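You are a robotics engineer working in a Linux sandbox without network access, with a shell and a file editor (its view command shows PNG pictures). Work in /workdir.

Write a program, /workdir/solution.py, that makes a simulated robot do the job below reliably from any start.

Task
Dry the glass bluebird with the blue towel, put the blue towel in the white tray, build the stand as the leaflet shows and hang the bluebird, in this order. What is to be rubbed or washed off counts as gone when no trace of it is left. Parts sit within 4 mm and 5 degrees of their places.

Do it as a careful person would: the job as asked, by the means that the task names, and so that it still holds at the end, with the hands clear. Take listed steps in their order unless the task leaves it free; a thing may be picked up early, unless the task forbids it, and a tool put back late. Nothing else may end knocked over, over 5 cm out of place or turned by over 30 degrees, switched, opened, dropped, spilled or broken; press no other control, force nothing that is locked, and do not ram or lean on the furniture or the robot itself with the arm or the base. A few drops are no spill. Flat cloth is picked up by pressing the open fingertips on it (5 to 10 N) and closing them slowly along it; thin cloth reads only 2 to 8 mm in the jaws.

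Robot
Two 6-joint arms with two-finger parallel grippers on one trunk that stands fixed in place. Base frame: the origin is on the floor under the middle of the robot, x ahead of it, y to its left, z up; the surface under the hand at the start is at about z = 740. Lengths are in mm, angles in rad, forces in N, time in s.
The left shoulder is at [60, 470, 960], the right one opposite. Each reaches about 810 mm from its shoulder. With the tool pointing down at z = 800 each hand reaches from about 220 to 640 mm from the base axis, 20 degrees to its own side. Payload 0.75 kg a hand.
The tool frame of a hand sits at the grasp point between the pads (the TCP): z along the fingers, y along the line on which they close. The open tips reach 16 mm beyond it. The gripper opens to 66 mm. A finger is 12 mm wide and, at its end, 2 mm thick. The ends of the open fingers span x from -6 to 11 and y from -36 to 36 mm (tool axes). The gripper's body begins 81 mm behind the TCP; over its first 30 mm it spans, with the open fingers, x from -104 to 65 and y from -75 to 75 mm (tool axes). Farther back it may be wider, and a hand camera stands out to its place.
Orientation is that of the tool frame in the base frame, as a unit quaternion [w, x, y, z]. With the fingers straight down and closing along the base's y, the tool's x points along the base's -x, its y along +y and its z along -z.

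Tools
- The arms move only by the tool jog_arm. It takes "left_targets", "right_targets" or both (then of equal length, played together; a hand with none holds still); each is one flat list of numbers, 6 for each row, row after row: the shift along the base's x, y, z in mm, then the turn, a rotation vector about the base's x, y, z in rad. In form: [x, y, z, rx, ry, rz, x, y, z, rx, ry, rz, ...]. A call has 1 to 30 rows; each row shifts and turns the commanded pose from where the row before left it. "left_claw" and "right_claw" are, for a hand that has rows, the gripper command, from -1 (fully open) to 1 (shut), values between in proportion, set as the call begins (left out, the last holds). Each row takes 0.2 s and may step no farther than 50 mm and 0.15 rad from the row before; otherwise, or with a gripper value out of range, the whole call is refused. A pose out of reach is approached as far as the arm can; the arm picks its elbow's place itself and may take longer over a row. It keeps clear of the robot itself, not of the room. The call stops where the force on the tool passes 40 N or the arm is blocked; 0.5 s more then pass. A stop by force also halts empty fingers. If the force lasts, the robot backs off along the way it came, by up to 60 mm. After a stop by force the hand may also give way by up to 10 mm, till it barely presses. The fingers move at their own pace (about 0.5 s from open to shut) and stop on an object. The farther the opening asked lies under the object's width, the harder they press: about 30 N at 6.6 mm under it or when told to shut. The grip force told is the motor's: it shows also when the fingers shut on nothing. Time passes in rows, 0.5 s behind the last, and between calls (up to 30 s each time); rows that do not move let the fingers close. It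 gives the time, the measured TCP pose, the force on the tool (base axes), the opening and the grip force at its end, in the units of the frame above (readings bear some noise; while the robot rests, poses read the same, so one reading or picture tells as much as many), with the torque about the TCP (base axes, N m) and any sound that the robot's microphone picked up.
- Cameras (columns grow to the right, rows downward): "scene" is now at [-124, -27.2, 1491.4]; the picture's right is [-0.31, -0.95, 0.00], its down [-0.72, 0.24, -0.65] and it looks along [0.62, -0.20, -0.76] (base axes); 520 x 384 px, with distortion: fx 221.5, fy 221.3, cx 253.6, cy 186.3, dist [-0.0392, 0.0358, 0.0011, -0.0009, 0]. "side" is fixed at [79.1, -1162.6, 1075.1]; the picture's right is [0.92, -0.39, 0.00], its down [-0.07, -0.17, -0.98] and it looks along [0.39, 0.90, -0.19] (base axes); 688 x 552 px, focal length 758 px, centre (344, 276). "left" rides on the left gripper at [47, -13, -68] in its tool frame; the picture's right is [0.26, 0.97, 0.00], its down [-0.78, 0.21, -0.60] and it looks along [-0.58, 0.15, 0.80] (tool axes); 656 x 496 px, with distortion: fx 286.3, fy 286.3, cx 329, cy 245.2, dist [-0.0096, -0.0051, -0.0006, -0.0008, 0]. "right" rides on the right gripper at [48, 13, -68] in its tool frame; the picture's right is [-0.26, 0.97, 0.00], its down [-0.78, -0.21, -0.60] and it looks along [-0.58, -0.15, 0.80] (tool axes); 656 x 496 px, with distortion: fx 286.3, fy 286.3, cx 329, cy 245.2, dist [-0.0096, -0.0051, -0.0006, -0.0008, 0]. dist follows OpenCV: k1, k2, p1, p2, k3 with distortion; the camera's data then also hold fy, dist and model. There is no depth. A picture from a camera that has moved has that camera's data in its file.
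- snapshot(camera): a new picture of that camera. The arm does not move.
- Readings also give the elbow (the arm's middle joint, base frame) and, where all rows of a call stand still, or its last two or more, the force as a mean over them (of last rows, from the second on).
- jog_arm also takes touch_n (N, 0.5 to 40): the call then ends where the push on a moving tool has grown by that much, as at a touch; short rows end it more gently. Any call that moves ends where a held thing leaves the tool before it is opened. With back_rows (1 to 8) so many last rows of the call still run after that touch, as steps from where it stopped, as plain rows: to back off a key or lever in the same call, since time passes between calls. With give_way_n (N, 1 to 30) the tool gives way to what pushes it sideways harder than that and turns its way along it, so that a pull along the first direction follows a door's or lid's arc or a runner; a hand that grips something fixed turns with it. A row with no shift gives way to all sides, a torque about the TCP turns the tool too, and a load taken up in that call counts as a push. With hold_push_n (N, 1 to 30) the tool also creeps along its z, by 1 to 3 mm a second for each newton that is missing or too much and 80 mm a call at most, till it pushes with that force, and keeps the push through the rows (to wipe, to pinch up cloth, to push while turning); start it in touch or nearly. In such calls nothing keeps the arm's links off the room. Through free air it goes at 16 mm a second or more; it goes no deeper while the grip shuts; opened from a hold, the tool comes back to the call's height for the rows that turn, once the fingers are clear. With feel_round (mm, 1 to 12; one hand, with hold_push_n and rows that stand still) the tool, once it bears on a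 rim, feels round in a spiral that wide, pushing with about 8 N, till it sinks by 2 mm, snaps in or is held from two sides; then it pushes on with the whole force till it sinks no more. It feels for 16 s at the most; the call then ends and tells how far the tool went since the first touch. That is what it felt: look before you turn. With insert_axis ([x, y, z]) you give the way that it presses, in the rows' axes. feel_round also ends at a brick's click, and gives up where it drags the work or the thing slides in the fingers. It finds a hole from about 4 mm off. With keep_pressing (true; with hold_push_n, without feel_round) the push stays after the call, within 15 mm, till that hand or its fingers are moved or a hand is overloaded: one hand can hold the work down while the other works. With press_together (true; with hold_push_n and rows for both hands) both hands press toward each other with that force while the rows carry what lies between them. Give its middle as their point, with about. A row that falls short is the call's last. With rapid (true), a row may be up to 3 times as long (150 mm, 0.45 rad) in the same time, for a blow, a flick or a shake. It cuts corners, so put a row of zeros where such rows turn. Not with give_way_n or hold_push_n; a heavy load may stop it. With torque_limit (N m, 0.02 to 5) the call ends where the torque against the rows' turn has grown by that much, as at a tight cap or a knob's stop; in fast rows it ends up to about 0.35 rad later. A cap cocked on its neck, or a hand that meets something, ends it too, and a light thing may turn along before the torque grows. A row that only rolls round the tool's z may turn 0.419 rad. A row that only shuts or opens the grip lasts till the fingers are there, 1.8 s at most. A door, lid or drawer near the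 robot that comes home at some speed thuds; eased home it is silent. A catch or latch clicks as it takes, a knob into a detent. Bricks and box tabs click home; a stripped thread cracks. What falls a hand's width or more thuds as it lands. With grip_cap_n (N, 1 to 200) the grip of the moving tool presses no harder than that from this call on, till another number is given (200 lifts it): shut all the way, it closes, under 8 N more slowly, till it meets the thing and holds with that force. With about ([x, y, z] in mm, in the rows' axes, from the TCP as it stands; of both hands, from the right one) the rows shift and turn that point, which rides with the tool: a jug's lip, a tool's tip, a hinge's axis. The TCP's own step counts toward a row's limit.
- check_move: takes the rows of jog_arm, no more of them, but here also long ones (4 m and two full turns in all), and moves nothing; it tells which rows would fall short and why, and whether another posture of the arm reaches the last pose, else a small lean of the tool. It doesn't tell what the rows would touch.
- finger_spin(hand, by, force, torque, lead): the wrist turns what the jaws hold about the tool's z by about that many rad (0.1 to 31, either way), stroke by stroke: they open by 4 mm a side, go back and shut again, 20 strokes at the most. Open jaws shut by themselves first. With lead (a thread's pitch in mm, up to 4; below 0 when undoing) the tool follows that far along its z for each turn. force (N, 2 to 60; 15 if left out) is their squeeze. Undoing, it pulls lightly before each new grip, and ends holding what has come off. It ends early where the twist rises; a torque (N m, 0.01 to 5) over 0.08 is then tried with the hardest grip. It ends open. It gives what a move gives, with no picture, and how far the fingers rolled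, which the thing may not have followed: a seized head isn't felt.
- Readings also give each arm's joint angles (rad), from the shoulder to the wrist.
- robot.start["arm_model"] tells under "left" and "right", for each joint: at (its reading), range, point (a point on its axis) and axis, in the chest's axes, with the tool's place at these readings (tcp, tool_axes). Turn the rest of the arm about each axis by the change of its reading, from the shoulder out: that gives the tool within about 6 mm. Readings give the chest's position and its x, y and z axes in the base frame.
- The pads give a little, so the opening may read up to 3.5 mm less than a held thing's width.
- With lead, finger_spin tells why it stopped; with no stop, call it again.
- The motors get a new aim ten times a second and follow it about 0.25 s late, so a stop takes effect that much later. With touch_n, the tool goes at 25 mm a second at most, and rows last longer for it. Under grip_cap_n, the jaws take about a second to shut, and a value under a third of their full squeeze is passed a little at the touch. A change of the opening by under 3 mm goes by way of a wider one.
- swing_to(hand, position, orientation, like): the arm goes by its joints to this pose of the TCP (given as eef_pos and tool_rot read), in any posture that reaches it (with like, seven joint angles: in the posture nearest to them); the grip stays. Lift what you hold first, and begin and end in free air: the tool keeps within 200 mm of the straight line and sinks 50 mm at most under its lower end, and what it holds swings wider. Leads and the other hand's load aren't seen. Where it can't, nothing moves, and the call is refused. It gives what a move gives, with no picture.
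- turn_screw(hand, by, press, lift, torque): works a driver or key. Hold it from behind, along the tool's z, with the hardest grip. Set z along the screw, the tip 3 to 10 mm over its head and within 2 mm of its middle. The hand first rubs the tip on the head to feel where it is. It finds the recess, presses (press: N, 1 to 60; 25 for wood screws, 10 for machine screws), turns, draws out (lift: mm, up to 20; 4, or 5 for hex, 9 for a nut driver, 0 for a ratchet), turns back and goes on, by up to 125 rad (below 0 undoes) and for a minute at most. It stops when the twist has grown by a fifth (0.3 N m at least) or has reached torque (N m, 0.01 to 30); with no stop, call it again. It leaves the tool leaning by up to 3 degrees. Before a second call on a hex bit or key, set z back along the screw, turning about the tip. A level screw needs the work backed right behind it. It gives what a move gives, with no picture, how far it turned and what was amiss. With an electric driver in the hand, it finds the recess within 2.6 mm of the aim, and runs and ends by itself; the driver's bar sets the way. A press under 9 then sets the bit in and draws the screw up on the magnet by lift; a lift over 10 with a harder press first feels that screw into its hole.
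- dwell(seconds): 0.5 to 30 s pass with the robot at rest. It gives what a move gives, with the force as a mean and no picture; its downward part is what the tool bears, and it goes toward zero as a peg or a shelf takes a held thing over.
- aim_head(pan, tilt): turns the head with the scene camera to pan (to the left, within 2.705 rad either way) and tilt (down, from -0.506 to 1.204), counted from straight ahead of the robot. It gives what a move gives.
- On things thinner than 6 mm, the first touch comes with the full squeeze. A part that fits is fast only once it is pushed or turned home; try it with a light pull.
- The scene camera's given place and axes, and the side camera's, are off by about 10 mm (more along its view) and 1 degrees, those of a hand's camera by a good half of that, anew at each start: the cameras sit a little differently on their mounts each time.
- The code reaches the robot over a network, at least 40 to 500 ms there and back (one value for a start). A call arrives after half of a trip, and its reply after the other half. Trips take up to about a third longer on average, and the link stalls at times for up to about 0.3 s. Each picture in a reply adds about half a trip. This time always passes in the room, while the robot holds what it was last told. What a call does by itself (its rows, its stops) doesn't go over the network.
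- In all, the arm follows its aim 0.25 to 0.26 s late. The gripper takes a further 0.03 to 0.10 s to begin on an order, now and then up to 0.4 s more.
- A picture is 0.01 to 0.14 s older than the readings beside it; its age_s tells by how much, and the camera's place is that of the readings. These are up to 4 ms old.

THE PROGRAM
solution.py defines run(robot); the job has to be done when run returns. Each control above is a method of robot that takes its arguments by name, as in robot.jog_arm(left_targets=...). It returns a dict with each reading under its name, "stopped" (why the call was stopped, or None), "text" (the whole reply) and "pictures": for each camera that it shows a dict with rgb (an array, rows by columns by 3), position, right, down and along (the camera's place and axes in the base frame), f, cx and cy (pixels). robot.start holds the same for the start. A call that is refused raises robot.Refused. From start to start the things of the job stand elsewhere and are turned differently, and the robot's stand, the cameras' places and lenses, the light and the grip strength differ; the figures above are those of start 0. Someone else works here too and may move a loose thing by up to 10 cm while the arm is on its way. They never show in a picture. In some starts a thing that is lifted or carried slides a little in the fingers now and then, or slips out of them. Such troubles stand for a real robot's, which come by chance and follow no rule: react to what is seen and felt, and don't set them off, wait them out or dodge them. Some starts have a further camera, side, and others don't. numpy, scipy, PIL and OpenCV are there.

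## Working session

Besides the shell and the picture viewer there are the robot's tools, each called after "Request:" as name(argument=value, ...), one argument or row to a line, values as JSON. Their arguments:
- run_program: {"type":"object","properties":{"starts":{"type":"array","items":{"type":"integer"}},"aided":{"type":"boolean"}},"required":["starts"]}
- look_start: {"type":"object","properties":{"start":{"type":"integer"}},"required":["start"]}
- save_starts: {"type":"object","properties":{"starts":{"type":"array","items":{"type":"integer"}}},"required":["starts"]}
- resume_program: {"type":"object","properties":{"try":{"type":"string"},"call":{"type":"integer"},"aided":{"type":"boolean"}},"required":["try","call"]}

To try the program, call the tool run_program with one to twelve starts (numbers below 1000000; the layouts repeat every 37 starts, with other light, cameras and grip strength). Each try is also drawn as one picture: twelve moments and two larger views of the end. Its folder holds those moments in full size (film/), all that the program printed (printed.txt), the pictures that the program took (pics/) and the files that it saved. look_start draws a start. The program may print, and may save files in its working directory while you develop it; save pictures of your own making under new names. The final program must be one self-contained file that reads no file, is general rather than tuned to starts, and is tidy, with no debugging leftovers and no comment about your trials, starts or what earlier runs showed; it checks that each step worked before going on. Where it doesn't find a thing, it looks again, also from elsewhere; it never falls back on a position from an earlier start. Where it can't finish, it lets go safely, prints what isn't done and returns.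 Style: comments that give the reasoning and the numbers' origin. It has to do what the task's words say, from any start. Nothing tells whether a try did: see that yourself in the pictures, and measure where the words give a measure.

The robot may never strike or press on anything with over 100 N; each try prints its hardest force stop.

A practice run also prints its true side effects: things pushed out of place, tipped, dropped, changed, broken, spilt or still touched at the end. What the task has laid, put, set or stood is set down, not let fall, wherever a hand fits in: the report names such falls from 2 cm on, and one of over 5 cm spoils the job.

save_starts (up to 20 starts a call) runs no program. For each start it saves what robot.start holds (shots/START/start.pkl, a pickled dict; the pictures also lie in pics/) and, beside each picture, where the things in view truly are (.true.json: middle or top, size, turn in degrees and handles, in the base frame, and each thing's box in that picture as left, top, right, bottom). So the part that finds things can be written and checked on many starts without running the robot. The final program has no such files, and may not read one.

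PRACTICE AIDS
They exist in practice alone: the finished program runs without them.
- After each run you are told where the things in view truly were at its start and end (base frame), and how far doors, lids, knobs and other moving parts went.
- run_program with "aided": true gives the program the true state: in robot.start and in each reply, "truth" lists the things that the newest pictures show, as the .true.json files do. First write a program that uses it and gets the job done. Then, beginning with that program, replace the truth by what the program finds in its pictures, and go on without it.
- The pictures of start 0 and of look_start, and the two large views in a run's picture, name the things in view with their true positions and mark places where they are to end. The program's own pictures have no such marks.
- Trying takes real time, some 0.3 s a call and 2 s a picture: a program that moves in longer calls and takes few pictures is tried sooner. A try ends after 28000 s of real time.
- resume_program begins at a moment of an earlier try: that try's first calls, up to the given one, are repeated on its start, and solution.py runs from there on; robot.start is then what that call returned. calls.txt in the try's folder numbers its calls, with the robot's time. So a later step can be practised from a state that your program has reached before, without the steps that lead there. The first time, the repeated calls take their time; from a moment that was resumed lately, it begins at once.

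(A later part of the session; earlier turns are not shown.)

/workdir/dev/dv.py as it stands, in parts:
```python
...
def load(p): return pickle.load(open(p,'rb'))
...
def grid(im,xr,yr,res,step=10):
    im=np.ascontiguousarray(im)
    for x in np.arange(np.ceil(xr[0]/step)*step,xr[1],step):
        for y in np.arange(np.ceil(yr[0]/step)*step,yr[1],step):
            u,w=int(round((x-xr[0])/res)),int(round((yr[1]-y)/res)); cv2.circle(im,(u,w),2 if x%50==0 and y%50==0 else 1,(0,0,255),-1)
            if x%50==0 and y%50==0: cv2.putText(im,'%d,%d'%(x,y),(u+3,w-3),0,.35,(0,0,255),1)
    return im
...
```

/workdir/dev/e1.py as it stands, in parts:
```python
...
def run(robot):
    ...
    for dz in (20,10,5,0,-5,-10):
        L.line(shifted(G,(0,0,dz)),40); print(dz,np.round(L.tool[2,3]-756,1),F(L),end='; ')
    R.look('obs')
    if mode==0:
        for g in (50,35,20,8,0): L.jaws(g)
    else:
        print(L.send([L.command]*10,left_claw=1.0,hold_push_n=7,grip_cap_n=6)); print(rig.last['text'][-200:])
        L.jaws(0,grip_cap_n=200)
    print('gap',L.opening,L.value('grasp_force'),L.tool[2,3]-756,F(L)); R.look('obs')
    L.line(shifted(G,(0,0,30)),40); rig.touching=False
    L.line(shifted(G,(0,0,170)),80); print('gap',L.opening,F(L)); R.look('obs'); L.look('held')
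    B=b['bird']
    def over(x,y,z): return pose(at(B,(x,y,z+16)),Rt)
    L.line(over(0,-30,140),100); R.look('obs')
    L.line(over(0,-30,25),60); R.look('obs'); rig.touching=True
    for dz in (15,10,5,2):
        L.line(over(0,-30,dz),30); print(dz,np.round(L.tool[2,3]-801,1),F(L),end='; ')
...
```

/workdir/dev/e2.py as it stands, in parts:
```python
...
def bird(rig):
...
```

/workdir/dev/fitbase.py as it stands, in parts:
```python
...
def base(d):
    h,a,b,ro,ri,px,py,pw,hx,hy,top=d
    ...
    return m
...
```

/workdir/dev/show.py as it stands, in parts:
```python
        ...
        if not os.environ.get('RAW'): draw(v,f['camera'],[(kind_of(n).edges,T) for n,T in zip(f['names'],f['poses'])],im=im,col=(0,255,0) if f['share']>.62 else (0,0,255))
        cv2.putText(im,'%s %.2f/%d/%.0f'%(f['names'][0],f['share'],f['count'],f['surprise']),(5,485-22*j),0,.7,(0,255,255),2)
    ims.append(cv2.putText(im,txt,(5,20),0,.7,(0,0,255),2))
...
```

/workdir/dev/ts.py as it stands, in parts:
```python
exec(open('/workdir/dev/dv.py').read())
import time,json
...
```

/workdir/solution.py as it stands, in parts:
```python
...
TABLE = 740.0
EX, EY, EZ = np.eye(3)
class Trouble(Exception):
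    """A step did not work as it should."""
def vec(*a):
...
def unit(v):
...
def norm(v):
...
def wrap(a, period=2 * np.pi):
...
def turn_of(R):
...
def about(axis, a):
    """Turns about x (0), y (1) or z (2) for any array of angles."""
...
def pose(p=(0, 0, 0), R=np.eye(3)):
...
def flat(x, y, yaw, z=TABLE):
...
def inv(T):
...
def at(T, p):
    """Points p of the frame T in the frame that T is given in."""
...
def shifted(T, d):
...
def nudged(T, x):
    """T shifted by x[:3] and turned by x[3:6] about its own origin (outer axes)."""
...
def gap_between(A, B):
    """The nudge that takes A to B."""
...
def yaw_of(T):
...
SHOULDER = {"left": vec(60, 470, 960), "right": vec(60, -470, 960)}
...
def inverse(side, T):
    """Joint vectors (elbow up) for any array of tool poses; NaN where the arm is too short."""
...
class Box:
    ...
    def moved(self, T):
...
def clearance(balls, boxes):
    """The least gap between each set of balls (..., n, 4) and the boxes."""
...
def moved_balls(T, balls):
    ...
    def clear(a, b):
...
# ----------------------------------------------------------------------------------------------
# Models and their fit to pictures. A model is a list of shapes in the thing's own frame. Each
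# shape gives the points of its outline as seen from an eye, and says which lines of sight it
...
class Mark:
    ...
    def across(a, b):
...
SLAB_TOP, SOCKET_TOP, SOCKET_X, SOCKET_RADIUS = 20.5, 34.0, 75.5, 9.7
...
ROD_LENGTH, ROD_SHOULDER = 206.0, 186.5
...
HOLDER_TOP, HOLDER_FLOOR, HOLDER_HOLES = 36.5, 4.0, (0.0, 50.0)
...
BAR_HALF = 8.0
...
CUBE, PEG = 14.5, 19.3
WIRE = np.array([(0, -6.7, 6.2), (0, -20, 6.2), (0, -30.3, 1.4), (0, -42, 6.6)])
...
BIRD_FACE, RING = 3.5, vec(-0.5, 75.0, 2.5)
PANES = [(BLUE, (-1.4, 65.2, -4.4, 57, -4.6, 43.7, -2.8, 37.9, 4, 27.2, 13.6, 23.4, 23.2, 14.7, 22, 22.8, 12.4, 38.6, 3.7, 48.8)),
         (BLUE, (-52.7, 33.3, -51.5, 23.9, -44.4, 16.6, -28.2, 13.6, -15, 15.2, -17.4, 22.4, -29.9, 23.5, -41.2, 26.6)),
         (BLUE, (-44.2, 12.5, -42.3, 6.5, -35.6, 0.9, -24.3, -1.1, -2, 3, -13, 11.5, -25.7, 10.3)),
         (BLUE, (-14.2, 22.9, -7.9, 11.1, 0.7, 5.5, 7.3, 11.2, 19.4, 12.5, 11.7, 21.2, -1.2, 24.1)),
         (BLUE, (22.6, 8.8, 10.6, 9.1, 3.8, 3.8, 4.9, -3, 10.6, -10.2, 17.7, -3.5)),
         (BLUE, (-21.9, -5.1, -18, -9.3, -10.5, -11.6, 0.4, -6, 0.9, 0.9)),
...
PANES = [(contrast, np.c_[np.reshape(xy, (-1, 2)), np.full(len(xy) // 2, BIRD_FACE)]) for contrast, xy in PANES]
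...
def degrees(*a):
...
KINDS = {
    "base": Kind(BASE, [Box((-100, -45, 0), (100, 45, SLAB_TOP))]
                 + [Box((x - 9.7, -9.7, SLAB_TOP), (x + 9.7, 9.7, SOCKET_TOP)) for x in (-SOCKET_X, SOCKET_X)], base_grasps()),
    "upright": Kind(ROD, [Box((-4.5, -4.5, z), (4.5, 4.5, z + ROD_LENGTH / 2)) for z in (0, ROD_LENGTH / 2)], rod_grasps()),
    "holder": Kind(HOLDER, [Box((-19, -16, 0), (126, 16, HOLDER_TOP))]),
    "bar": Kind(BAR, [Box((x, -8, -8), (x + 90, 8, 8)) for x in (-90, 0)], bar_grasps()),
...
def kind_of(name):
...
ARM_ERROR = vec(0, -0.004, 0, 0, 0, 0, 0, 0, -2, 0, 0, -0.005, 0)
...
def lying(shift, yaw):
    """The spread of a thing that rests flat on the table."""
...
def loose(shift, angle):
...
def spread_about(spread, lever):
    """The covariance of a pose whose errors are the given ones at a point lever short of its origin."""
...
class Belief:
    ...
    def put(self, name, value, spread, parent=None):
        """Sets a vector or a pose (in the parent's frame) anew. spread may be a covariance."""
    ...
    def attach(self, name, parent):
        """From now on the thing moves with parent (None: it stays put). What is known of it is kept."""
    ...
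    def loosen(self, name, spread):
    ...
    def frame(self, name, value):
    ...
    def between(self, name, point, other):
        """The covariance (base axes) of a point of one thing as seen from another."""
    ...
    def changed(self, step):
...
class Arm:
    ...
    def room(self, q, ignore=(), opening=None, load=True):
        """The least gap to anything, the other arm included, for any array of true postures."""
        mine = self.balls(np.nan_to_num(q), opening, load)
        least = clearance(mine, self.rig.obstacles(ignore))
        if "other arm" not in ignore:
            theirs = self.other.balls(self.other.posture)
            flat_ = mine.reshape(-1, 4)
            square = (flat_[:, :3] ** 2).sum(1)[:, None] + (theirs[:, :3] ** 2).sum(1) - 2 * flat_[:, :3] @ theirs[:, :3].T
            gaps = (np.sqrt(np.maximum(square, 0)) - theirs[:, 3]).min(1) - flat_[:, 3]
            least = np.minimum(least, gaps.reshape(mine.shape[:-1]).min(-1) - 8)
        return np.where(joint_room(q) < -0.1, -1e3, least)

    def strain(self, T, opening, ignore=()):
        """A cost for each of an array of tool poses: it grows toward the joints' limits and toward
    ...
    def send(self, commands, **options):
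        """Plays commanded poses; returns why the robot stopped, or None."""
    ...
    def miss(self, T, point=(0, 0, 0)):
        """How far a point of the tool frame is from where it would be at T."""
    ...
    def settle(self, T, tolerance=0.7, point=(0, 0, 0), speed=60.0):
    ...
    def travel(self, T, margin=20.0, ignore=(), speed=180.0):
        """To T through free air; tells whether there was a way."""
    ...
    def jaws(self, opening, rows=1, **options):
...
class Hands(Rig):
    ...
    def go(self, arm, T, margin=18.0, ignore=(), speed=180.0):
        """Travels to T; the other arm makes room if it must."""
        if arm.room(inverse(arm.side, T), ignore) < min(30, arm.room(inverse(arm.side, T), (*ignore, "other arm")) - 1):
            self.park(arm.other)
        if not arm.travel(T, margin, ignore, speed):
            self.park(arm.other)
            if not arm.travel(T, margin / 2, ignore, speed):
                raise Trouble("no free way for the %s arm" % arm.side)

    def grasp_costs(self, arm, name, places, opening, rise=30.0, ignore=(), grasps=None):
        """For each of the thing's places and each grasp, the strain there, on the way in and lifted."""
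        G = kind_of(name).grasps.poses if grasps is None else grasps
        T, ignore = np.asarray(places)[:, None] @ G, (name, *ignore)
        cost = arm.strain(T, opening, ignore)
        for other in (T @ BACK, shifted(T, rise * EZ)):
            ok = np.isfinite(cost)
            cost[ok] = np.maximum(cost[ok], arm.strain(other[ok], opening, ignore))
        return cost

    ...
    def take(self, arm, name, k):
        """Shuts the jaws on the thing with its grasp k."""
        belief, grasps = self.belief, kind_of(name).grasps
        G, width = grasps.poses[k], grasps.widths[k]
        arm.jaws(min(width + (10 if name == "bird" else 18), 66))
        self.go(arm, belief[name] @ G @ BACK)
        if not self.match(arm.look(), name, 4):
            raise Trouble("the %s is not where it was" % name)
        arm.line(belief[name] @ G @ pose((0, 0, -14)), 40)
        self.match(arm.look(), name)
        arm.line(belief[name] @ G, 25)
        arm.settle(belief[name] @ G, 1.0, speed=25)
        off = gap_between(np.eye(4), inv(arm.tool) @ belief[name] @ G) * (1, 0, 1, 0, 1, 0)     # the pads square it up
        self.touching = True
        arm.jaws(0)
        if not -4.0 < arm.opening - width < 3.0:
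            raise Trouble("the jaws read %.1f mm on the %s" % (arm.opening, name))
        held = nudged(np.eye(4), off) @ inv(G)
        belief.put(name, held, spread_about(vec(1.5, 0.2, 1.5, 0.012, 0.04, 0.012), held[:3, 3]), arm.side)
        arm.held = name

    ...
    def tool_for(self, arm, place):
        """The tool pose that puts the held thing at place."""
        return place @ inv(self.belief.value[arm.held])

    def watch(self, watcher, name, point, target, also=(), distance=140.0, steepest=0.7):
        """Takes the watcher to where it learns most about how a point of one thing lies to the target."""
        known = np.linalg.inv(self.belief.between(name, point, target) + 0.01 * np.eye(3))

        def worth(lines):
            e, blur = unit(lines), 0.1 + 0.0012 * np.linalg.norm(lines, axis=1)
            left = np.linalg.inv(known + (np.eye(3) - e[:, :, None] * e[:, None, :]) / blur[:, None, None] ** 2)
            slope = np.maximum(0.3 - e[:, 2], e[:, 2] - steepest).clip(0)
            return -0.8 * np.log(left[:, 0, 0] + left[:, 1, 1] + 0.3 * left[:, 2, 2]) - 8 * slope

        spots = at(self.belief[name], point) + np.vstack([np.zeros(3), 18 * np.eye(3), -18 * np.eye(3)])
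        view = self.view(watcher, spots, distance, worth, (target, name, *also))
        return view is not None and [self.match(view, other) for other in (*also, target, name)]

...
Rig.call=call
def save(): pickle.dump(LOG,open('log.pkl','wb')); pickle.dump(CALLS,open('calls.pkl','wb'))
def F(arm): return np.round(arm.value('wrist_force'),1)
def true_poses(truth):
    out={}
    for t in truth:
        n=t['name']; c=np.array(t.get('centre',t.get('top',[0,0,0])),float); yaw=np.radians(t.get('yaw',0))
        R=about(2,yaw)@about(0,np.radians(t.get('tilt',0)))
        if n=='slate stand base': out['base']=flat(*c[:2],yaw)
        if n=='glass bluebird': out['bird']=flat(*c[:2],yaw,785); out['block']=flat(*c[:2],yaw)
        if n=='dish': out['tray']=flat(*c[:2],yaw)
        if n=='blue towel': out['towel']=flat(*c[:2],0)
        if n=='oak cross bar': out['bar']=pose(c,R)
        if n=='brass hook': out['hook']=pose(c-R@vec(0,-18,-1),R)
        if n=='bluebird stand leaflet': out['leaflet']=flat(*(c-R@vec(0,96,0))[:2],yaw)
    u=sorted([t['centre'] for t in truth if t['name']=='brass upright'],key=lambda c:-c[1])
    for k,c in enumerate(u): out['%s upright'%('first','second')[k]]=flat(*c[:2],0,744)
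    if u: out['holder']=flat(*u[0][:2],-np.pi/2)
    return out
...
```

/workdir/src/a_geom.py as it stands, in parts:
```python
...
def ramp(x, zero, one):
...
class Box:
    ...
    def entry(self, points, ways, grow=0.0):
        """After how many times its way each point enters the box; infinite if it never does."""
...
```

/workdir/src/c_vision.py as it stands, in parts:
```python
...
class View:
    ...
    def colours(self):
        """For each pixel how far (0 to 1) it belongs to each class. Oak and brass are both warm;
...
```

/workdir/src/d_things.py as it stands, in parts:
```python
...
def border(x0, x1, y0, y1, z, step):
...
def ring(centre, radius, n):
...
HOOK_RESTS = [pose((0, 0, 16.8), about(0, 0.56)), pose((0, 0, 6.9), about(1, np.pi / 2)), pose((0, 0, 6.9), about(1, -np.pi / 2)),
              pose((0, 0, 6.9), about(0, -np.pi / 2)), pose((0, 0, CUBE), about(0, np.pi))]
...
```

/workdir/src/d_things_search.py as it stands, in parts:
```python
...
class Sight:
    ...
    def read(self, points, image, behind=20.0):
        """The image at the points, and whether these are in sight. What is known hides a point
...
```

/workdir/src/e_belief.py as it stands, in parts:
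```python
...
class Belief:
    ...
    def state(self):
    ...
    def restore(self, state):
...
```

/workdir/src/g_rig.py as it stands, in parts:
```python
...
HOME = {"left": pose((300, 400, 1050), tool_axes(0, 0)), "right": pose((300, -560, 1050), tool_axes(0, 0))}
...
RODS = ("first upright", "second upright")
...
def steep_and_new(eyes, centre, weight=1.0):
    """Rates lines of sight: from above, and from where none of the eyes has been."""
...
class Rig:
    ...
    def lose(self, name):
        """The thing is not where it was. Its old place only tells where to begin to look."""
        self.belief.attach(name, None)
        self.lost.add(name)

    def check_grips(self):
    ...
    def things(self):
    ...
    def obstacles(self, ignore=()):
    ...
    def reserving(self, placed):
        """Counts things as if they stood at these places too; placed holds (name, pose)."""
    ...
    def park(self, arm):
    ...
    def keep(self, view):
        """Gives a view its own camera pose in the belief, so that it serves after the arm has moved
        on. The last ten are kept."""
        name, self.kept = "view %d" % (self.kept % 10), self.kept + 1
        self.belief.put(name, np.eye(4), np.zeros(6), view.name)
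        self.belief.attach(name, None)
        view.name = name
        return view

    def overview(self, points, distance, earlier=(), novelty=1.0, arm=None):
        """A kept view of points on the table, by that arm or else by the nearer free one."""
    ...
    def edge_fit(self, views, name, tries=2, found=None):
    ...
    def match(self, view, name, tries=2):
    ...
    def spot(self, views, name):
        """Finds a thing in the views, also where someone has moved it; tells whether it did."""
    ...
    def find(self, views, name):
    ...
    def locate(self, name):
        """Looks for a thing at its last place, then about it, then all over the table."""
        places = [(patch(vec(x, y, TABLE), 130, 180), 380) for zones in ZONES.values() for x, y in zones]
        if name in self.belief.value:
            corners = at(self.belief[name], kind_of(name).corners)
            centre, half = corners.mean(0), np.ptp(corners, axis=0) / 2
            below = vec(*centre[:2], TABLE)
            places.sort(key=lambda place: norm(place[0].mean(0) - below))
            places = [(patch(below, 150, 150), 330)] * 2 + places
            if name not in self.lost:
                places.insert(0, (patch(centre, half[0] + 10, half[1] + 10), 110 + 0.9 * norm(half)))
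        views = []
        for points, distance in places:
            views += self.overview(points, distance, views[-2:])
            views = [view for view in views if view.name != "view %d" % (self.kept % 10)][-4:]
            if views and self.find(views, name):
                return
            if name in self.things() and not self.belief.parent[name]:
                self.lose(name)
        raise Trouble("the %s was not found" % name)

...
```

```bash
cd /workdir && python3 - <<'E'
def sub(f,a,b,n=1):
    s=open(f).read(); assert s.count(a)>=1,(f,a); open(f,'w').write(s.replace(a,b) if n==0 else s.replace(a,b,n))
sub('src/g_rig.py','''        view.name = name
''','''        view.name, view.number = name, self.kept
''')
sub('src/g_rig.py','''        for points, distance in places:
            views += self.overview(points, distance, views[-2:])
            views = [view for view in views if view.name != "view %d" % (self.kept % 10)][-4:]
            if views and self.find(views, name):
                return
            if name in self.things() and not self.belief.parent[name]:
                self.lose(name)
''','''        for k, (points, distance) in enumerate(places):
            views += self.overview(points, distance, views[-2:])
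            views = [view for view in views[-4:] if view.number > self.kept - 10]
            if views and self.find(views, name):
                return
            if k and name in self.things():
                self.lose(name)
''')
sub('src/g_rig.py','''        self.belief.attach(name, None)
        self.lost.add(name)
''','''        if self.belief.parent[name]:
            self.belief.attach(name, None)
        self.lost.add(name)
''')
E
cat > src/h_hands.py <<'E'


# ----------------------------------------------------------------------------------------------
# Picking up, setting down and lining up
# ----------------------------------------------------------------------------------------------
BACK = pose((0, 0, -35))        # from a grasp to where the hand begins its straight way in
RISE = 45.0                     # lifts an upright clear of its 32 mm deep hole
RELAY = 4.0                     # the cost of setting a thing down to take it anew
PINCH = 12.0                    # from the towel's grasp to 8 mm under it: the arm gives about 1 mm for each newton


class Hands(Rig):
    def __init__(self, robot):
        super().__init__(robot)
        self.taken_from = {}

    def go(self, arm, T, margin=18.0, speed=180.0):
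        """Travels to T; the other arm makes room if it must."""
        q = inverse(arm.side, T)
        if arm.room(q) < min(30, arm.room(q, ("other arm",)) - 1):
            self.park(arm.other)
        if not arm.travel(T, margin, speed):
            self.park(arm.other)
            if not any(arm.travel(T, less, speed) for less in (margin, margin / 2)):
                raise Trouble("no free way for the %s arm" % arm.side)

    def strains(self, arm, name, places, grasps, slack=0.0):
        """For each of the thing's places and each grasp, the strain there, on the way in and lifted."""
        T, opening = np.asarray(places)[:, None] @ grasps, kind_of(name).grasps.widths.max() + kind_of(name).grasps.play
        cost = arm.strain(T, opening, (name,), slack)
        for other in (T @ BACK, shifted(T, RISE * EZ)):
            ok = np.isfinite(cost)
            cost[ok] = np.maximum(cost[ok], arm.strain(other[ok], opening, (name,), slack))
        return cost

    def pick_costs(self, arm, name):
        """For each hold the least cost of taking the thing where it is, and the grasp that has it."""
        grasps = kind_of(name).grasps
        cost = (grasps.costs + self.strains(arm, name, [self.belief[name]], grasps.poses)[0]).reshape(len(grasps.holds), -1)
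        return cost.min(1), cost.argmin(1) + cost.shape[1] * np.arange(len(cost))

    def put_costs(self, arm, name, goals, which):
        """For each hold the least cost of bringing the thing to a goal. Goals are poses and their costs."""
        holds = kind_of(name).grasps.holds
        cost = np.full(len(holds), np.inf)
        if which.any() and len(goals[0]):
            cost[which] = (self.strains(arm, name, goals[0], holds[which]) + goals[1][:, None]).min(0)
        return cost

    def choose(self, name, goals, picks):
        """The cost, arm and grasp that best suit both the thing's present place and a goal."""
        options = []
        for arm, (cost, grasp) in picks.items():
            cost = cost + self.put_costs(arm, name, goals, np.isfinite(cost))
            options.append((cost.min(), arm, grasp[cost.argmin()]))
        return min(options, key=lambda option: option[0])

    def stations(self, name, goals):
        """Free places to lay the thing down, each with the cost of going on from there to the goals."""
        kind, n, home = kind_of(name), 3000, self.taken_from.get(name, self.belief[name])
        near = np.linspace(0, 1, n)[:, None] ** 2 * self.rng.normal(size=(n, 3)) * (180, 180, 6 if name != "towel" else 1)
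        places = pose(np.c_[home[:2, 3] + near[:, :2], np.full(n, TABLE)], about(2, yaw_of(home) + near[:, 2])) @ kind.rests[self.rng.integers(len(kind.rests), size=n)]
        corners = at(places, kind.corners)[..., :2]
        places = places[np.all((corners > self.low - 5) & (corners < np.minimum(self.high + 5, (680, 1e4))), (1, 2))]
        gaps = clearance(moved_balls(places, kind.balls), self.obstacles((name, "table")))
        order = np.argsort(-np.minimum(gaps, 30) + 12 * self.rng.random(len(gaps)))[:60 if name == "towel" else 140]
        order = order[gaps[order] > (-6 if name == "towel" else 8)]
        places, crowding = places[order], 8 / (gaps[order] + 10)
        grasps, steps, value = kind.grasps, {}, np.full(len(places), np.inf)
        for arm in self.arms:
            steps[arm] = self.strains(arm, name, places, grasps.holds)
            onward = self.put_costs(arm, name, goals, np.isfinite(steps[arm]).any(0))
            value = np.minimum(value, (steps[arm] + grasps.hold_costs + onward).min(1) + RELAY + crowding)
        for step in steps.values() if len(places) else ():          # or by way of one more such place
            value = np.minimum(value, (step + grasps.hold_costs + (step + value[:, None]).min(0)).min(1) + RELAY + crowding)
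        return places[np.isfinite(value)], value[np.isfinite(value)]

    def best_goal(self, arm, goals):
        """The goal that suits the way the thing is really held, and its cost."""
        if not len(goals[0]):
            return None, np.inf
        cost = self.strains(arm, arm.held, goals[0], inv(self.belief.value[arm.held])[None], 1.5)[:, 0] + goals[1]
        return goals[0][cost.argmin()], cost.min()

    def fetch(self, name, goals):
        """Gets the thing into a hand so that it can go to one of the goals, if need be by laying it
        down on the way. Returns the arm and that goal."""
        for _ in range(8):
            arm = next((arm for arm in self.arms if arm.held == name), None)
            if arm:
                goal, cost = self.best_goal(arm, goals)
                if np.isfinite(cost):
                    return arm, goal
                self.put_by(arm, goals)
            self.locate(name)
            picks = {arm: self.pick_costs(arm, name) for arm in self.arms}
            best = self.choose(name, goals, picks)
            if best[0] > 2 * RELAY:
                best = min(best, self.choose(name, self.stations(name, goals), picks), key=lambda option: option[0])
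            if not np.isfinite(best[0]):
                break
            self.take(best[1], name, best[2])
        raise Trouble("no hand can get a fitting hold of the %s" % name)

    def take(self, arm, name, k):
        """Takes the thing with its grasp k, and lifts it unless it is the base."""
        belief, grasps, planned = self.belief, kind_of(name).grasps, self.belief[name]
        G, hold, width = grasps.poses[k], grasps.holds[grasps.hold[k]], grasps.widths[grasps.hold[k]]
        self.taken_from[name] = planned
        if name == "towel":
            return self.pinch(arm, G)
        arm.jaws(grasps.widths.max() + grasps.play)
        self.go(arm, planned @ G @ BACK)
        arm.way_back = [arm.tool]
        for back in (14, 0):
            if not self.spot([arm.look()], name):
                raise Trouble("the %s is not where it was" % name)
            change = gap_between(planned @ G, belief[name] @ G)
            if norm(change[:3]) > 15 or norm(change[3:]) > 0.25:
                raise Trouble("the %s has been moved" % name)
            arm.line(belief[name] @ G @ pose((0, 0, -back)), speed=30)
        self.match(arm.look(), name)
        if arm.miss(belief[name] @ G) > 0.8:
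            arm.settle(belief[name] @ G)
        off = gap_between(np.eye(4), inv(arm.tool) @ belief[name] @ G) * (1, 0, 1, 0, 1, 0)     # the pads square it up
        self.touching = True
        arm.jaws(0)
        if not -4.0 < arm.opening - width < 3.0 + 15 * grasps.slants[k]:
            raise Trouble("the jaws read %.1f mm on the %s" % (arm.opening, name))
        held, askew = nudged(np.eye(4), off) @ inv(hold), 0.012 + 0.5 * grasps.slants[k]
        belief.put(name, held, spread_about(vec(1.5, 0.2, 1.5, 0, 0.04, 0) + askew * vec(8, 0, 8, 1, 0.3, 1), held[:3, 3]), arm.side)
        arm.held, arm.least_gap = name, max(width - 8, 1.0)
        if name != "base":
            self.lift(arm, RISE)
            self.check_hold(arm)

    def lift(self, arm, height):
        arm.way_back = [shifted(arm.tool, height * EZ)]
        arm.line(shifted(arm.tool, 10 * EZ), speed=20)
        arm.line(*arm.way_back)
        self.touching = False

    def pinch(self, arm, G):
        """The open fingertips press on the cloth and close along it in steps."""
        belief = self.belief
        arm.jaws(66)
        self.go(arm, shifted(belief["towel"] @ G, 60 * EZ))
        sights, points = self.sights([arm.look()], "towel"), at(belief["towel"], np.vstack([ring(6 * EZ, r, 16) for r in (25, 50)]))
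        blue, seen = sights[0].read(points, sights[0].view.colours["blue"])
        if np.sum(seen & (blue < 0.2)) > 0.3 * seen.sum():
            raise Trouble("the towel is not where it was")
        arm.way_back, self.touching = [arm.tool], True
        arm.line(shifted(belief["towel"] @ G, -PINCH * EZ))
        for opening in (50, 35, 20, 8, 0):
            arm.jaws(opening)
        if arm.opening < 0.8:
            raise Trouble("the fingers shut on no cloth")
        belief.put("towel", inv(G), loose(5, 0.1), arm.side)
        arm.held, arm.least_gap = "towel", 0.6
        self.lift(arm, 70)

    def check_hold(self, arm):
        """Sees anew how the thing sits between the pads, for it may have slid or turned there."""
        name, view, before = arm.held, arm.look(), self.belief.state()
        self.belief.loosen(name, spread_about(vec(6, 0.1, 6, 0.01, 0.15, 0.01), self.belief.value[name][:3, 3]))
        wide, loosened = self.edge_fit([view], name, 10), self.belief.state()
        self.belief.restore(before)
        self.belief.loosen(name, spread_about(vec(2.5, 0.05, 2.5, 0.002, 0.04, 0.002), self.belief.value[name][:3, 3]))
        fit = self.edge_fit([view], name, 3)
        if wide.share > fit.share + 0.08:
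            self.belief.restore(loosened)
            fit = wide
        return self.trusted(fit, 0.45)

    def tool_for(self, arm, place):
        """The tool pose that puts the held thing at place."""
        return place @ inv(self.belief.value[arm.held])

    def let_go(self, arm, T, spread, parent=None):
        """Opens the jaws and backs off; the thing is then taken to be at T in the parent's frame."""
        name, arm.held = arm.held, None
        self.belief.put(name, T, spread, parent)
        arm.way_back = [shifted(arm.tool, 60 * EZ) if name == "towel" else arm.tool @ BACK]
        arm.jaws(min(arm.opening + kind_of(name).grasps.play - 2, 66))
        arm.line(*arm.way_back)
        self.touching, arm.way_on = False, []

    def set_down(self, arm, place):
        name = arm.held
        self.go(arm, self.tool_for(arm, shifted(place, (70 if name == "towel" else RISE) * EZ)), 35 if name == "towel" else 18)
        if name != "towel":
            self.check_hold(arm)
        arm.way_back = [arm.tool]
        arm.line(self.tool_for(arm, shifted(place, 5 * EZ)))
        self.touching = True
        arm.line(self.tool_for(arm, shifted(place, -1.5 * EZ)), speed=15)
        self.let_go(arm, place, loose(3, 0.12) if name == "hook" else lying(4, 0.08))
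        self.note(name)

    def put_by(self, arm, goals):
        """Lays the held thing on the table, where it can best be taken on to the goals."""
        place, cost = self.best_goal(arm, self.stations(arm.held, goals))
        if not np.isfinite(cost):
            raise Trouble("there is no free place for the %s" % arm.held)
        self.set_down(arm, place)

    def watch(self, watcher, name, point, target, distance):
        """Takes the watcher to where it learns most about how a point of one thing lies to the target."""
        known = np.linalg.inv(self.belief.between(name, point, target) + 0.01 * np.eye(3))

        def worth(lines):       # from 17 to 45 degrees up: flatter hides the holes, steeper the part's end
            e, blur = unit(lines), 0.1 + 0.0012 * np.linalg.norm(lines, axis=1)
            left = np.linalg.inv(known + (np.eye(3) - e[:, :, None] * e[:, None, :]) / blur[:, None, None] ** 2)
            slope = np.maximum(0.3 - e[:, 2], e[:, 2] - 0.7).clip(0)
            return -0.8 * np.log(left[:, 0, 0] + left[:, 1, 1] + 0.3 * left[:, 2, 2]) - 8 * slope

        spots = at(self.belief[name], point) + np.vstack([np.zeros(3), 18 * np.eye(3), -18 * np.eye(3)])
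        return self.view(watcher, spots, distance, worth, (target, name))

    def recover(self):
        """Takes the hands out of touch the way they came."""
        for arm in self.arms:
            way, arm.way_back, arm.way_on = arm.way_back, [], []
            try:
                if arm.held == "base":
                    self.let_go(arm, flat(*self.belief["base"][:2, 3], yaw_of(self.belief["base"])), lying(8, 0.12))
                elif way:
                    if not arm.held and arm.value("grasp_force") > 3:
                        arm.jaws(min(arm.opening + 14, 66))
                    arm.line(*way, speed=30)
            except Trouble as trouble:
                print("Backing off:", trouble)
        self.touching = False
E
cat > src/i_job.py <<'E'


# ----------------------------------------------------------------------------------------------
# The job
# ----------------------------------------------------------------------------------------------
# The parts' places in the base's frame, in the leaflet's order. An upright sinks 30 mm into its
# socket, the bar rests on the uprights' shoulders and the hook points to the name plate's side.
SEAT = 4.0
BAR_HEIGHT = SEAT + ROD_SHOULDER + BAR_HALF
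PARTS = {RODS[0]: pose((-SOCKET_X, 0, SEAT)), RODS[1]: pose((SOCKET_X, 0, SEAT)), "bar": pose((0, 0, BAR_HEIGHT)),
         "hook": pose((0, 0, BAR_HEIGHT + BAR_HALF))}
# The turns that leave a part the same.
SAME = {"upright": about(2, degrees(0, 360, 15)), "hook": [np.eye(3)], "bar": [about(2, a) @ about(0, b) for a in (0, np.pi) for b in (0, np.pi)]}
# The way of the ring's middle in the hook's frame: from in front of the tip down into the dip.
RING_WAY = np.array([(0, -54, 8), (0, -48, 8), (0, -40, 5.5), WIRE[2]])
RING_DROP = 4.9     # the ring is 12 mm wide inside and the wire 2.2 mm thick
# The panes' middles in an order that keeps the fingertips on the glass. They stay over the block
# too, for pressing on the overhang would tip the bird.
WIPE_TOUR = np.clip([PANES[k][1].mean(0) for k in (3, 0, 3, 1, 2, 5, 6, 13, 7, 8, 11, 12, 13, 10, 9, 4, 3)], (-30, -62, 0), (30, 48, 9))
WIPE_TOUR[1, 1] = 48
TOUCH_HEIGHT = 7.5  # of the fingertips over the block when they rest on the bird with the cloth between
# Dry panes stay under 0.045 and wet ones pass 0.1; the small head pane is mostly lead, which shines by itself.
WET = np.where(np.arange(len(PANES)) == 9, 0.16, 0.06)


def as_goals(poses, costs=0.0):
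    return np.array(poses), np.zeros(len(poses)) + costs


def goals_of(name, stand):
    """Where a part may go, for a base at stand. The bird faces the front, and may come a little
    turned or with its tail forward, since it swings true by itself."""
    if name != "bird":
        return as_goals(stand @ PARTS[name] @ pose(R=SAME[name.split()[-1]]))
    swings = [(yaw, lean) for yaw in (0, -0.2, 0.2) for lean in (0, 0.17)]
    return as_goals([stand @ PARTS["hook"] @ pose(WIRE[2], about(2, yaw) @ about(0, np.pi / 2 - lean)) @ pose(-RING) for yaw, lean in swings],
                    [4 * abs(yaw) + 4 * lean for yaw, lean in swings])


def stand_up_to(name, stand):
    """The base and the parts that are in place before this one."""
    return [("base", stand)] + [(part, stand @ T) for part, T in itertools.takewhile(lambda item: item[0] != name, PARTS.items())]


def drags(starts, rng, last):
    """For each start (x, y, yaw) a random way to drag the base by one socket: straight, round and
    straight again. It is too heavy to lift, and turns about its far end like a trailer; 40 mm of
    pull for each radian make the grip follow that without slipping. Returns the ends held and the ways.
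    The last drag brings the name plate round to the left, give or take."""
    n = len(starts)
    end = rng.choice((-1, 1), n)
    angle = wrap(np.pi + 0.3 * rng.normal(size=n) - starts[:, 2]) if last else rng.uniform(-2.2, 2.2, n)
    angle = np.clip(angle, -2.3, 2.3)[:, None]
    first, then = (rng.uniform(-90, 130, (n, 1)).clip(0) for _ in range(2))
    pulls = np.hstack([np.tile(part, count) / count for part, count in ((first, 6), (40 * np.abs(angle), 24), (then, 6))])
    yaws = starts[:, 2:] + angle * ramp(np.arange(37), 6, 30)
    ahead = end[:, None, None] * np.stack([np.cos(yaws), np.sin(yaws)], -1)
    tails = np.cumsum(np.concatenate([starts[:, None, :2] - 100 * ahead[:, :1], pulls[..., None] * ahead[:, 1:]], 1), 1)
    return end, np.concatenate([tails + 100 * ahead, yaws[..., None]], -1)


def planar(states):
    return pose(np.concatenate([states[..., :2], np.full(states.shape[:-1] + (1,), TABLE)], -1), about(2, states[..., 2]))


class Job(Hands):
    def tray_goals(self):
        """The towel's long side goes along the tray's."""
        return as_goals([self.belief["tray"] @ pose((0, 0, 8), about(2, a)) for a in (-np.pi / 2, np.pi / 2)])

    def wipe(self, depth):
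        belief = self.belief
        tour = at(belief["bird"], WIPE_TOUR * (1, 1, 0) + (TOUCH_HEIGHT - 4) * EZ)
        far = tour[np.linalg.norm(tour - SHOULDER["left"], axis=1).argmax()]
        turns = about(2, degrees(0, 360, 15))
        arm, _ = self.fetch("towel", as_goals(pose(far + 4 * EZ, turns)))
        ways = self.tool_for(arm, pose(tour, turns[:, None]))
        turned = np.linalg.norm(turn_of(ways[:, 0, :3, :3] @ arm.tool[:3, :3].T), axis=1)
        way = ways[np.argmin(arm.strain(ways, 2, ("bird", "block"), 1.5).max(1) + 0.1 * turned)]
        self.go(arm, shifted(way[0], 70 * EZ), 35)
        self.touching = True
        way = shifted(way, -depth * EZ)
        for strokes in (way[:1], way[1:], way[-2::-1]):
            arm.way_back = [shifted(strokes[-1], 70 * EZ)]
            arm.line(*strokes, speed=35)
        self.lift(arm, 70)
        self.put_by(arm, self.tray_goals())

    def wet_panes(self):
        """Looks at the bird closely from two sides. A pane that neither view shows counts as wet."""
        self.locate("bird")
        views, readings = [], [np.full(len(PANES), np.nan)]
        for _ in range(4):
            points = at(self.belief["bird"], grid((-45, 40), (-70, 0, 60), BIRD_FACE))
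            for view in self.overview(points, 130, views, 1.5):
                views.append(view)
                if self.match(view, "bird", 4):
                    view.camera = self.belief[view.name]
                    readings.append(glints(view, self.belief["bird"]))
            worst = np.fmax.reduce(readings)
            if len(readings) > 2 and np.isfinite(worst).all():
                break
        return int(np.sum(~(worst < WET)))

    def dry_bird(self):
        """Each further round presses harder: 5 mm under the touch gives some 6 N."""
        for depth in (5.0, 7.0, 8.0):
            self.attempt(self.wipe, depth)
            if not self.attempt(self.wet_panes):
                return
        print("Some panes of the bluebird still glint after three rounds of wiping.")

    def stow_towel(self):
        if not any(arm.held for arm in self.arms):
            self.locate("tray")
        arm, goal = self.fetch("towel", self.tray_goals())
        self.set_down(arm, goal)
        self.locate("towel")
        if np.abs(at(inv(self.belief["tray"]), self.belief["towel"][:3, 3])[:2]).max() > 25:
            raise Trouble("the towel hangs over the tray's rim")

    def footprints(self, ignore):
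        """Points along the outlines of all that the base could run into."""
        points = []
        for name in set(self.things()) - {"base", "bird", *RODS, *ignore}:
            for box in kind_of(name).solids:
                (hx, hy, hz), T = box.half, self.belief[name] @ box.frame
                points += [at(T, border(-hx, hx, -hy, hy, z, 12)) for z in (-hz, hz)[:1 + (name in ("hook", "bar"))]]
        return np.vstack(points)[:, :2].astype(np.float32)

    def slab_gaps(self, ways, points):
        """The least gap between the slab and the points, or the front of the known table, along each way."""
        gaps = []
        for x, y, yaw in np.moveaxis(ways.astype(np.float32), 0, -1)[..., None]:
            c, s, dx, dy = np.cos(yaw), np.sin(yaw), points[:, 0] - x, points[:, 1] - y
            apart = np.maximum(np.abs(c * dx + s * dy) - 100, np.abs(c * dy - s * dx) - 45).min(1)
            gaps.append(np.minimum(apart, (x - 100 * np.abs(c) - 45 * np.abs(s))[:, 0] - self.low[0] + 10))
        return np.array(gaps).T

    def build_cost(self, stand, picks, limit=np.inf):
        """How well the hands could build the stand and hang the bird with the base at stand."""
        total, was = 0.0, self.lost
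        self.lost = was | {"base"}
        for name in ("bird", "hook", "bar", *RODS[::-1]):
            with self.reserving(stand_up_to(name, stand)):
                goals = goals_of(name, stand)
                cost = self.choose(name, goals, picks[name])[0]
                if name in ("bar", "hook") and cost > 2 * RELAY:
                    anew = kind_of(name).grasps.hold_costs + 2 * RELAY
                    cost = min(cost, self.choose(name, goals, {self.right: (anew, np.zeros(len(anew)))})[0])
            total += cost
            if total >= limit:
                break
        self.lost = was
        return total if total < limit else np.inf

    def drag_grasp(self, end, way):
        """The cost, arm and grasp for one drag."""
        grasps, options = KINDS["base"].grasps, []
        which = np.flatnonzero(grasps.poses[:, 0, 3] * end > 0)
        for arm in self.arms:
            cost, able = grasps.costs[which], np.arange(len(which))
            worst = self.strains(arm, "base", planar(way[[0, -1]]), grasps.poses[which]).max(0)
            able = able[np.isfinite(worst)]
            worst[able] = np.maximum(worst[able], arm.strain(planar(way[4:-1:4])[:, None] @ grasps.poses[which[able]], 35, ("base",)).max(0, initial=0))
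            options.append(((cost + worst).min(), arm, which[(cost + worst).argmin()]))
        return min(options, key=lambda option: option[0])

    def plan_base(self, picks, limit, ignore=()):
        """The cheapest of many random plans of one or two drags that end in a place fit for building,
        as (cost, ends held, ways); None if none comes under the limit."""
        points, start = self.footprints(ignore), vec(*self.belief["base"][:2, 3], yaw_of(self.belief["base"]))
        least = min(12.0, self.slab_gaps(start[None, None], points)[0, 0] - 1)

        def free(ends, ways):
            gaps = self.slab_gaps(ways, points)
            ok = gaps.min(1) > least
            length = np.linalg.norm(np.diff(ways * (1, 1, 100), axis=1), axis=-1).sum(1)
            return ends[ok], ways[ok], (1.5 + length / 300 + 40 / (gaps[:, 3:].min(1).clip(0) + 5))[ok], np.flatnonzero(ok)

        plans = [(cost, [end], [way]) for end, way, cost, _ in zip(*free(*drags(np.tile(start, (600, 1)), self.rng, True)))]
        ends, ways, costs, _ = free(*drags(np.tile(start, (1200, 1)), self.rng, False))
        if len(ends):
            first = self.rng.integers(len(ends), size=3000)
            plans += [(costs[first[k]] + cost, [ends[first[k]], end], [ways[first[k]], way])
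                      for end, way, cost, k in zip(*free(*drags(ways[first, -1], self.rng, True)))]
        cells = {}
        for plan in sorted(plans, key=lambda plan: plan[0]):
            cells.setdefault(tuple(np.round(plan[2][-1][-1] / (30, 30, 0.2))), []).append(plan)
        if not cells:
            return None
        # Hanging the bird asks most of the place, so it sorts them before the whole cost is reckoned.
        cells = list(cells.values())
        stands = planar(np.array([cell[0][2][-1][-1] for cell in cells]))
        hung = stands @ inv(stands[0]) @ goals_of("bird", stands[0])[0][0]
        was, self.lost = self.lost, self.lost | {"base", *ignore}
        rank = [cell[0][0] for cell in cells] + np.min([(self.strains(arm, "bird", hung, KINDS["bird"].grasps.holds) + picks["bird"][arm][0]).min(1) for arm in self.arms], 0)
        self.lost, best = was | set(ignore), None
        for k in np.argsort(rank)[:14]:
            for cost, ends, ways in cells[k][:4] if np.isfinite(rank[k]) else ():
                cost += sum(0.5 * self.drag_grasp(end, way)[0] for end, way in zip(ends, ways))
                if cost < limit:
                    cost += self.build_cost(planar(ways[-1][-1]), picks, limit - cost)
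                    if cost < limit:
                        best, limit = (cost, ends, ways), cost
                    break
        self.lost = was
        return best

    def drag(self, end, way):
        cost, arm, k = self.drag_grasp(end, way)
        self.take(arm, "base", k)
        way = way[np.r_[True, np.any(np.diff(way, axis=0) != 0, axis=1)]]
        arm.line(*(planar(way[1:]) @ KINDS["base"].grasps.poses[k]), speed=70)
        self.recover()

    def set_aside(self, name, stand, keep_off=()):
        """Moves a loose part out of the way, to where it can later be taken for its place."""
        with self.reserving([*stand_up_to(name, stand), *keep_off]):
            stations = self.stations(name, goals_of(name, stand))
        self.set_down(*self.fetch(name, stations))

    def place_base(self):
        """The bird has to come from the name plate's side, so the base is turned and pulled to where
        the arms can work on it. After each drag it is looked at and the rest planned anew."""
        for _ in range(7):
            self.locate("base")
            picks = {name: {arm: self.pick_costs(arm, name) for arm in self.arms} for name in ("bird", "hook", "bar", *RODS)}
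            here = self.build_cost(self.belief["base"], picks)
            plan = self.plan_base(picks, here - 1)
            loose_parts = [name for name in ("hook", "bar") if norm(self.belief[name][:3, 3] - self.belief["base"][:3, 3]) < 330]
            cleared = self.plan_base(picks, (plan[0] if plan else here) - 2 * RELAY, loose_parts) if loose_parts else None
            if cleared:
                swept = np.vstack(cleared[2])
                in_way = [name for name in loose_parts if self.slab_gaps(swept[None], self.footprints(set(self.things()) - {name})).min() < 25]
                for name in in_way:
                    self.set_aside(name, planar(swept[-1]), [("base", T @ pose((0, y, 0))) for T in planar(swept[::4]) for y in (-20, 20)])
                plan = cleared
            if plan is None:
                if np.isfinite(here):
                    return
                raise Trouble("no place to build the stand was found")
            self.drag(plan[1][0], plan[2][0])
        raise Trouble("the base did not come to a place fit for building")

    def line_up(self, arm, joints, distance, limit=0.45):
        """The other hand looks till each joint (a point of the held thing, and the part that it meets)
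        is known to within limit across."""
        name = arm.held
        for point, target in joints:
            good = 0
            for _ in range(5):
                view = self.watch(arm.other, name, point, target, distance)
                if view is None:
                    continue
                seen = self.match_stand(view, name)
                good += target in seen and name in seen
                if good > (len(joints) == 1) and np.linalg.eigvalsh(self.belief.between(name, point, target)[:2, :2]).max() < limit ** 2:
                    break
            if not good:
                raise Trouble("the %s and the %s could not be seen together" % (name, target))

    def match_stand(self, view, held):
        """Matches all that has been built, then the held part; returns what was seen."""
        return [name for name in ("base", *(part for part in PARTS if self.belief.parent[part] in ("base", "bar")), held) if self.match(view, name)]

    def insert(self, arm, place, depth, joints, distance):
        """place(h) is the held part's pose h above where it begins to enter."""
        name = arm.held
        self.go(arm, self.tool_for(arm, place(30)))
        self.check_hold(arm)
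        seated = self.tool_for(arm, place(-depth))
        arm.way_back, arm.way_on = [self.tool_for(arm, place(30))], [seated, seated @ BACK]
        arm.line(self.tool_for(arm, place(13)))
        self.line_up(arm, joints, distance)
        for height in (5, 2):
            arm.line(self.tool_for(arm, place(height)), speed=20)
            self.match_stand(arm.other.look(), name)

        def sunk():
            return -gap_between(place(0), self.belief[name])[2]

        # The command goes on past the mouth: a part that missed it stays behind and presses with a few newtons.
        self.touching = True
        arm.line(self.tool_for(arm, place(-8)), speed=15)
        if sunk() < 3.5:
            arm.send([arm.command] * 2, hold_push_n=8, feel_round=4, insert_axis=[0, 0, -1])
            if sunk() < 3.5:
                raise Trouble("the %s did not find its hole" % name)
        arm.line(self.tool_for(arm, place(-depth - 4)), speed=20)
        if sunk() < depth - 3:
            arm.send([arm.command] * 10, hold_push_n=14, insert_axis=[0, 0, -1])
            if sunk() < depth - 4:
                raise Trouble("the %s sticks %.0f mm above its seat" % (name, depth - sunk()))

    def fit_rod(self, name):
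        belief = self.belief
        arm, goal = self.fetch(name, goals_of(name, belief["base"]))
        goal = inv(belief["base"]) @ goal
        self.insert(arm, lambda h: belief["base"] @ shifted(goal, (SOCKET_TOP - SEAT + h) * EZ), SOCKET_TOP - SEAT, [(np.zeros(3), "base")], 140)
        self.let_go(arm, PARTS[name], vec(0.2, 0.2, 0.2, 0.012, 0.012, 0.001), "base")

    def fit_bar(self):
        belief, hook = self.belief, self.belief["hook"]
        if not any(arm.held == "bar" for arm in self.arms) and "hook" not in self.lost:
            if clearance(moved_balls(hook, KINDS["hook"].balls), [box.moved(belief["bar"]) for box in KINDS["bar"].solids]) < 4:
                self.set_aside("hook", belief["base"])
        arm, goal = self.fetch("bar", goals_of("bar", belief["base"]))
        flip = (inv(belief["base"]) @ goal)[:3, :3]

        def place(h):
            a, b = (at(belief[rod], (0, 0, ROD_LENGTH)) for rod in RODS)
            return pose((a + b) / 2 + (BAR_HALF + h) * EZ, about(2, np.arctan2(b[1] - a[1], b[0] - a[0])) @ flip)

        self.insert(arm, place, ROD_LENGTH - ROD_SHOULDER, [(flip.T @ (PARTS[rod][0, 3], 0, -BAR_HALF), rod) for rod in RODS], 140)
        self.let_go(arm, PARTS["bar"], vec(2, 2, 0.7, 0.02, 0.005, 0.02), "base")
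        for rod in RODS:
            belief.loosen(rod, vec(0, 0, 0, 0.008, 0.008, 0))

    def fit_hook(self):
        belief = self.belief
        arm, _ = self.fetch("hook", goals_of("hook", belief["base"]))
        self.insert(arm, lambda h: belief["bar"] @ pose((0, 0, BAR_HALF + PEG + h)), PEG, [(-PEG * EZ, "bar")], 120)
        self.let_go(arm, pose((0, 0, BAR_HALF)), vec(0.3, 0.3, 0.5, 0.03, 0.03, 0.05), "bar")
        belief.loosen("bar", vec(1.5, 1.5, 0.1, 0.01, 0.001, 0.01))

    def hang_bird(self):
        belief = self.belief
        arm, goal = self.fetch("bird", goals_of("bird", belief["base"]))
        lean = (inv(belief["base"]) @ goal)[:3, :3]

        def tool(ring_place):
            return self.tool_for(arm, pose(at(belief["hook"], ring_place), belief["base"][:3, :3] @ lean) @ pose(-RING))

        self.go(arm, tool(RING_WAY[0] - 30 * EY), speed=100)
        self.check_hold(arm)
        arm.way_back, arm.way_on = [arm.tool], [tool(WIRE[2] - 10 * EZ)]
        arm.line(tool(RING_WAY[0]))
        self.line_up(arm, [(RING, "hook")], 170, 0.8)
        self.match_stand(arm.look(), "bird")
        arm.way_back = [tool(p) for p in RING_WAY[::-1]] + arm.way_back
        for p in RING_WAY[1:]:
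            arm.line(tool(p), speed=15)
        # Only a ring that is on the wire holds the hand up when that is sent 7 mm lower.
        self.touching = True
        arm.line(tool(WIRE[2] - (RING_DROP + 7) * EZ), speed=15)
        below = WIRE[2, 2] - at(inv(belief["hook"]), at(belief["bird"], RING))[2]
        if below > RING_DROP + 5:
            raise Trouble("the bluebird's ring missed the hook")
        arm.line(tool(WIRE[2] - (below - 0.5) * EZ), speed=15)
        self.let_go(arm, pose(WIRE[2] - RING_DROP * EZ, about(0, np.pi / 2)) @ pose(-RING), spread_about(vec(1.5, 1.5, 1, 0.08, 0.08, 0.2), -RING[1] * EZ), "hook")
        arm.line(arm.tool @ BACK @ BACK)

    def confirm(self, name):
        """Looks whether a part that has been let go is still at its place."""
        points = at(self.belief[name], kind_of(name).corners[::3])
        views = []
        for _ in range(3):
            arm = self.left if name == "bird" else self.right
            front = self.belief["base"][:3, 1] * (-1 if name == "bird" else 0)
            novel = steep_and_new([view.camera[:3, 3] for view in views], points.mean(0), 2.0)
            view = self.view(arm, points, 200, lambda lines: novel(lines) - 2 * np.abs(unit(lines)[:, 2]) + 3 * unit(lines) @ front, ("base", "bird", *PARTS))
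            if view is not None:
                if name in self.match_stand(view, name):
                    return
                views.append(view)
        self.lose(name)
        raise Trouble("the %s is not at its place" % name)

    def mount(self, name):
        if self.belief.parent[name] not in ("base", "bar", "hook"):
            {"bar": self.fit_bar, "hook": self.fit_hook, "bird": self.hang_bird}.get(name, lambda: self.fit_rod(name))()
        self.confirm(name)

    def attempt(self, step, *arguments):
        """Each step takes up from whatever state it finds, so after a trouble it is simply begun again."""
        for tries_left in range(4, -1, -1):
            try:
                return step(*arguments)
            except Trouble as trouble:
                print("Trouble:", trouble)
                self.recover()
                if not tries_left:
                    raise

    def withdraw(self):
        """Lays down whatever is still held and takes both hands clear."""
        for arm in self.arms:
            try:
                if arm.held:
                    self.put_by(arm, as_goals([self.taken_from[arm.held]]))
                self.park(arm)
            except Trouble as trouble:
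                print("Withdrawing:", trouble)


def run(robot):
    job = Job(robot)
    steps = [("find the things", job.attempt, job.survey), ("dry the bluebird", job.dry_bird),
             ("put the towel in the tray", job.attempt, job.stow_towel), ("set the base ready", job.attempt, job.place_base),
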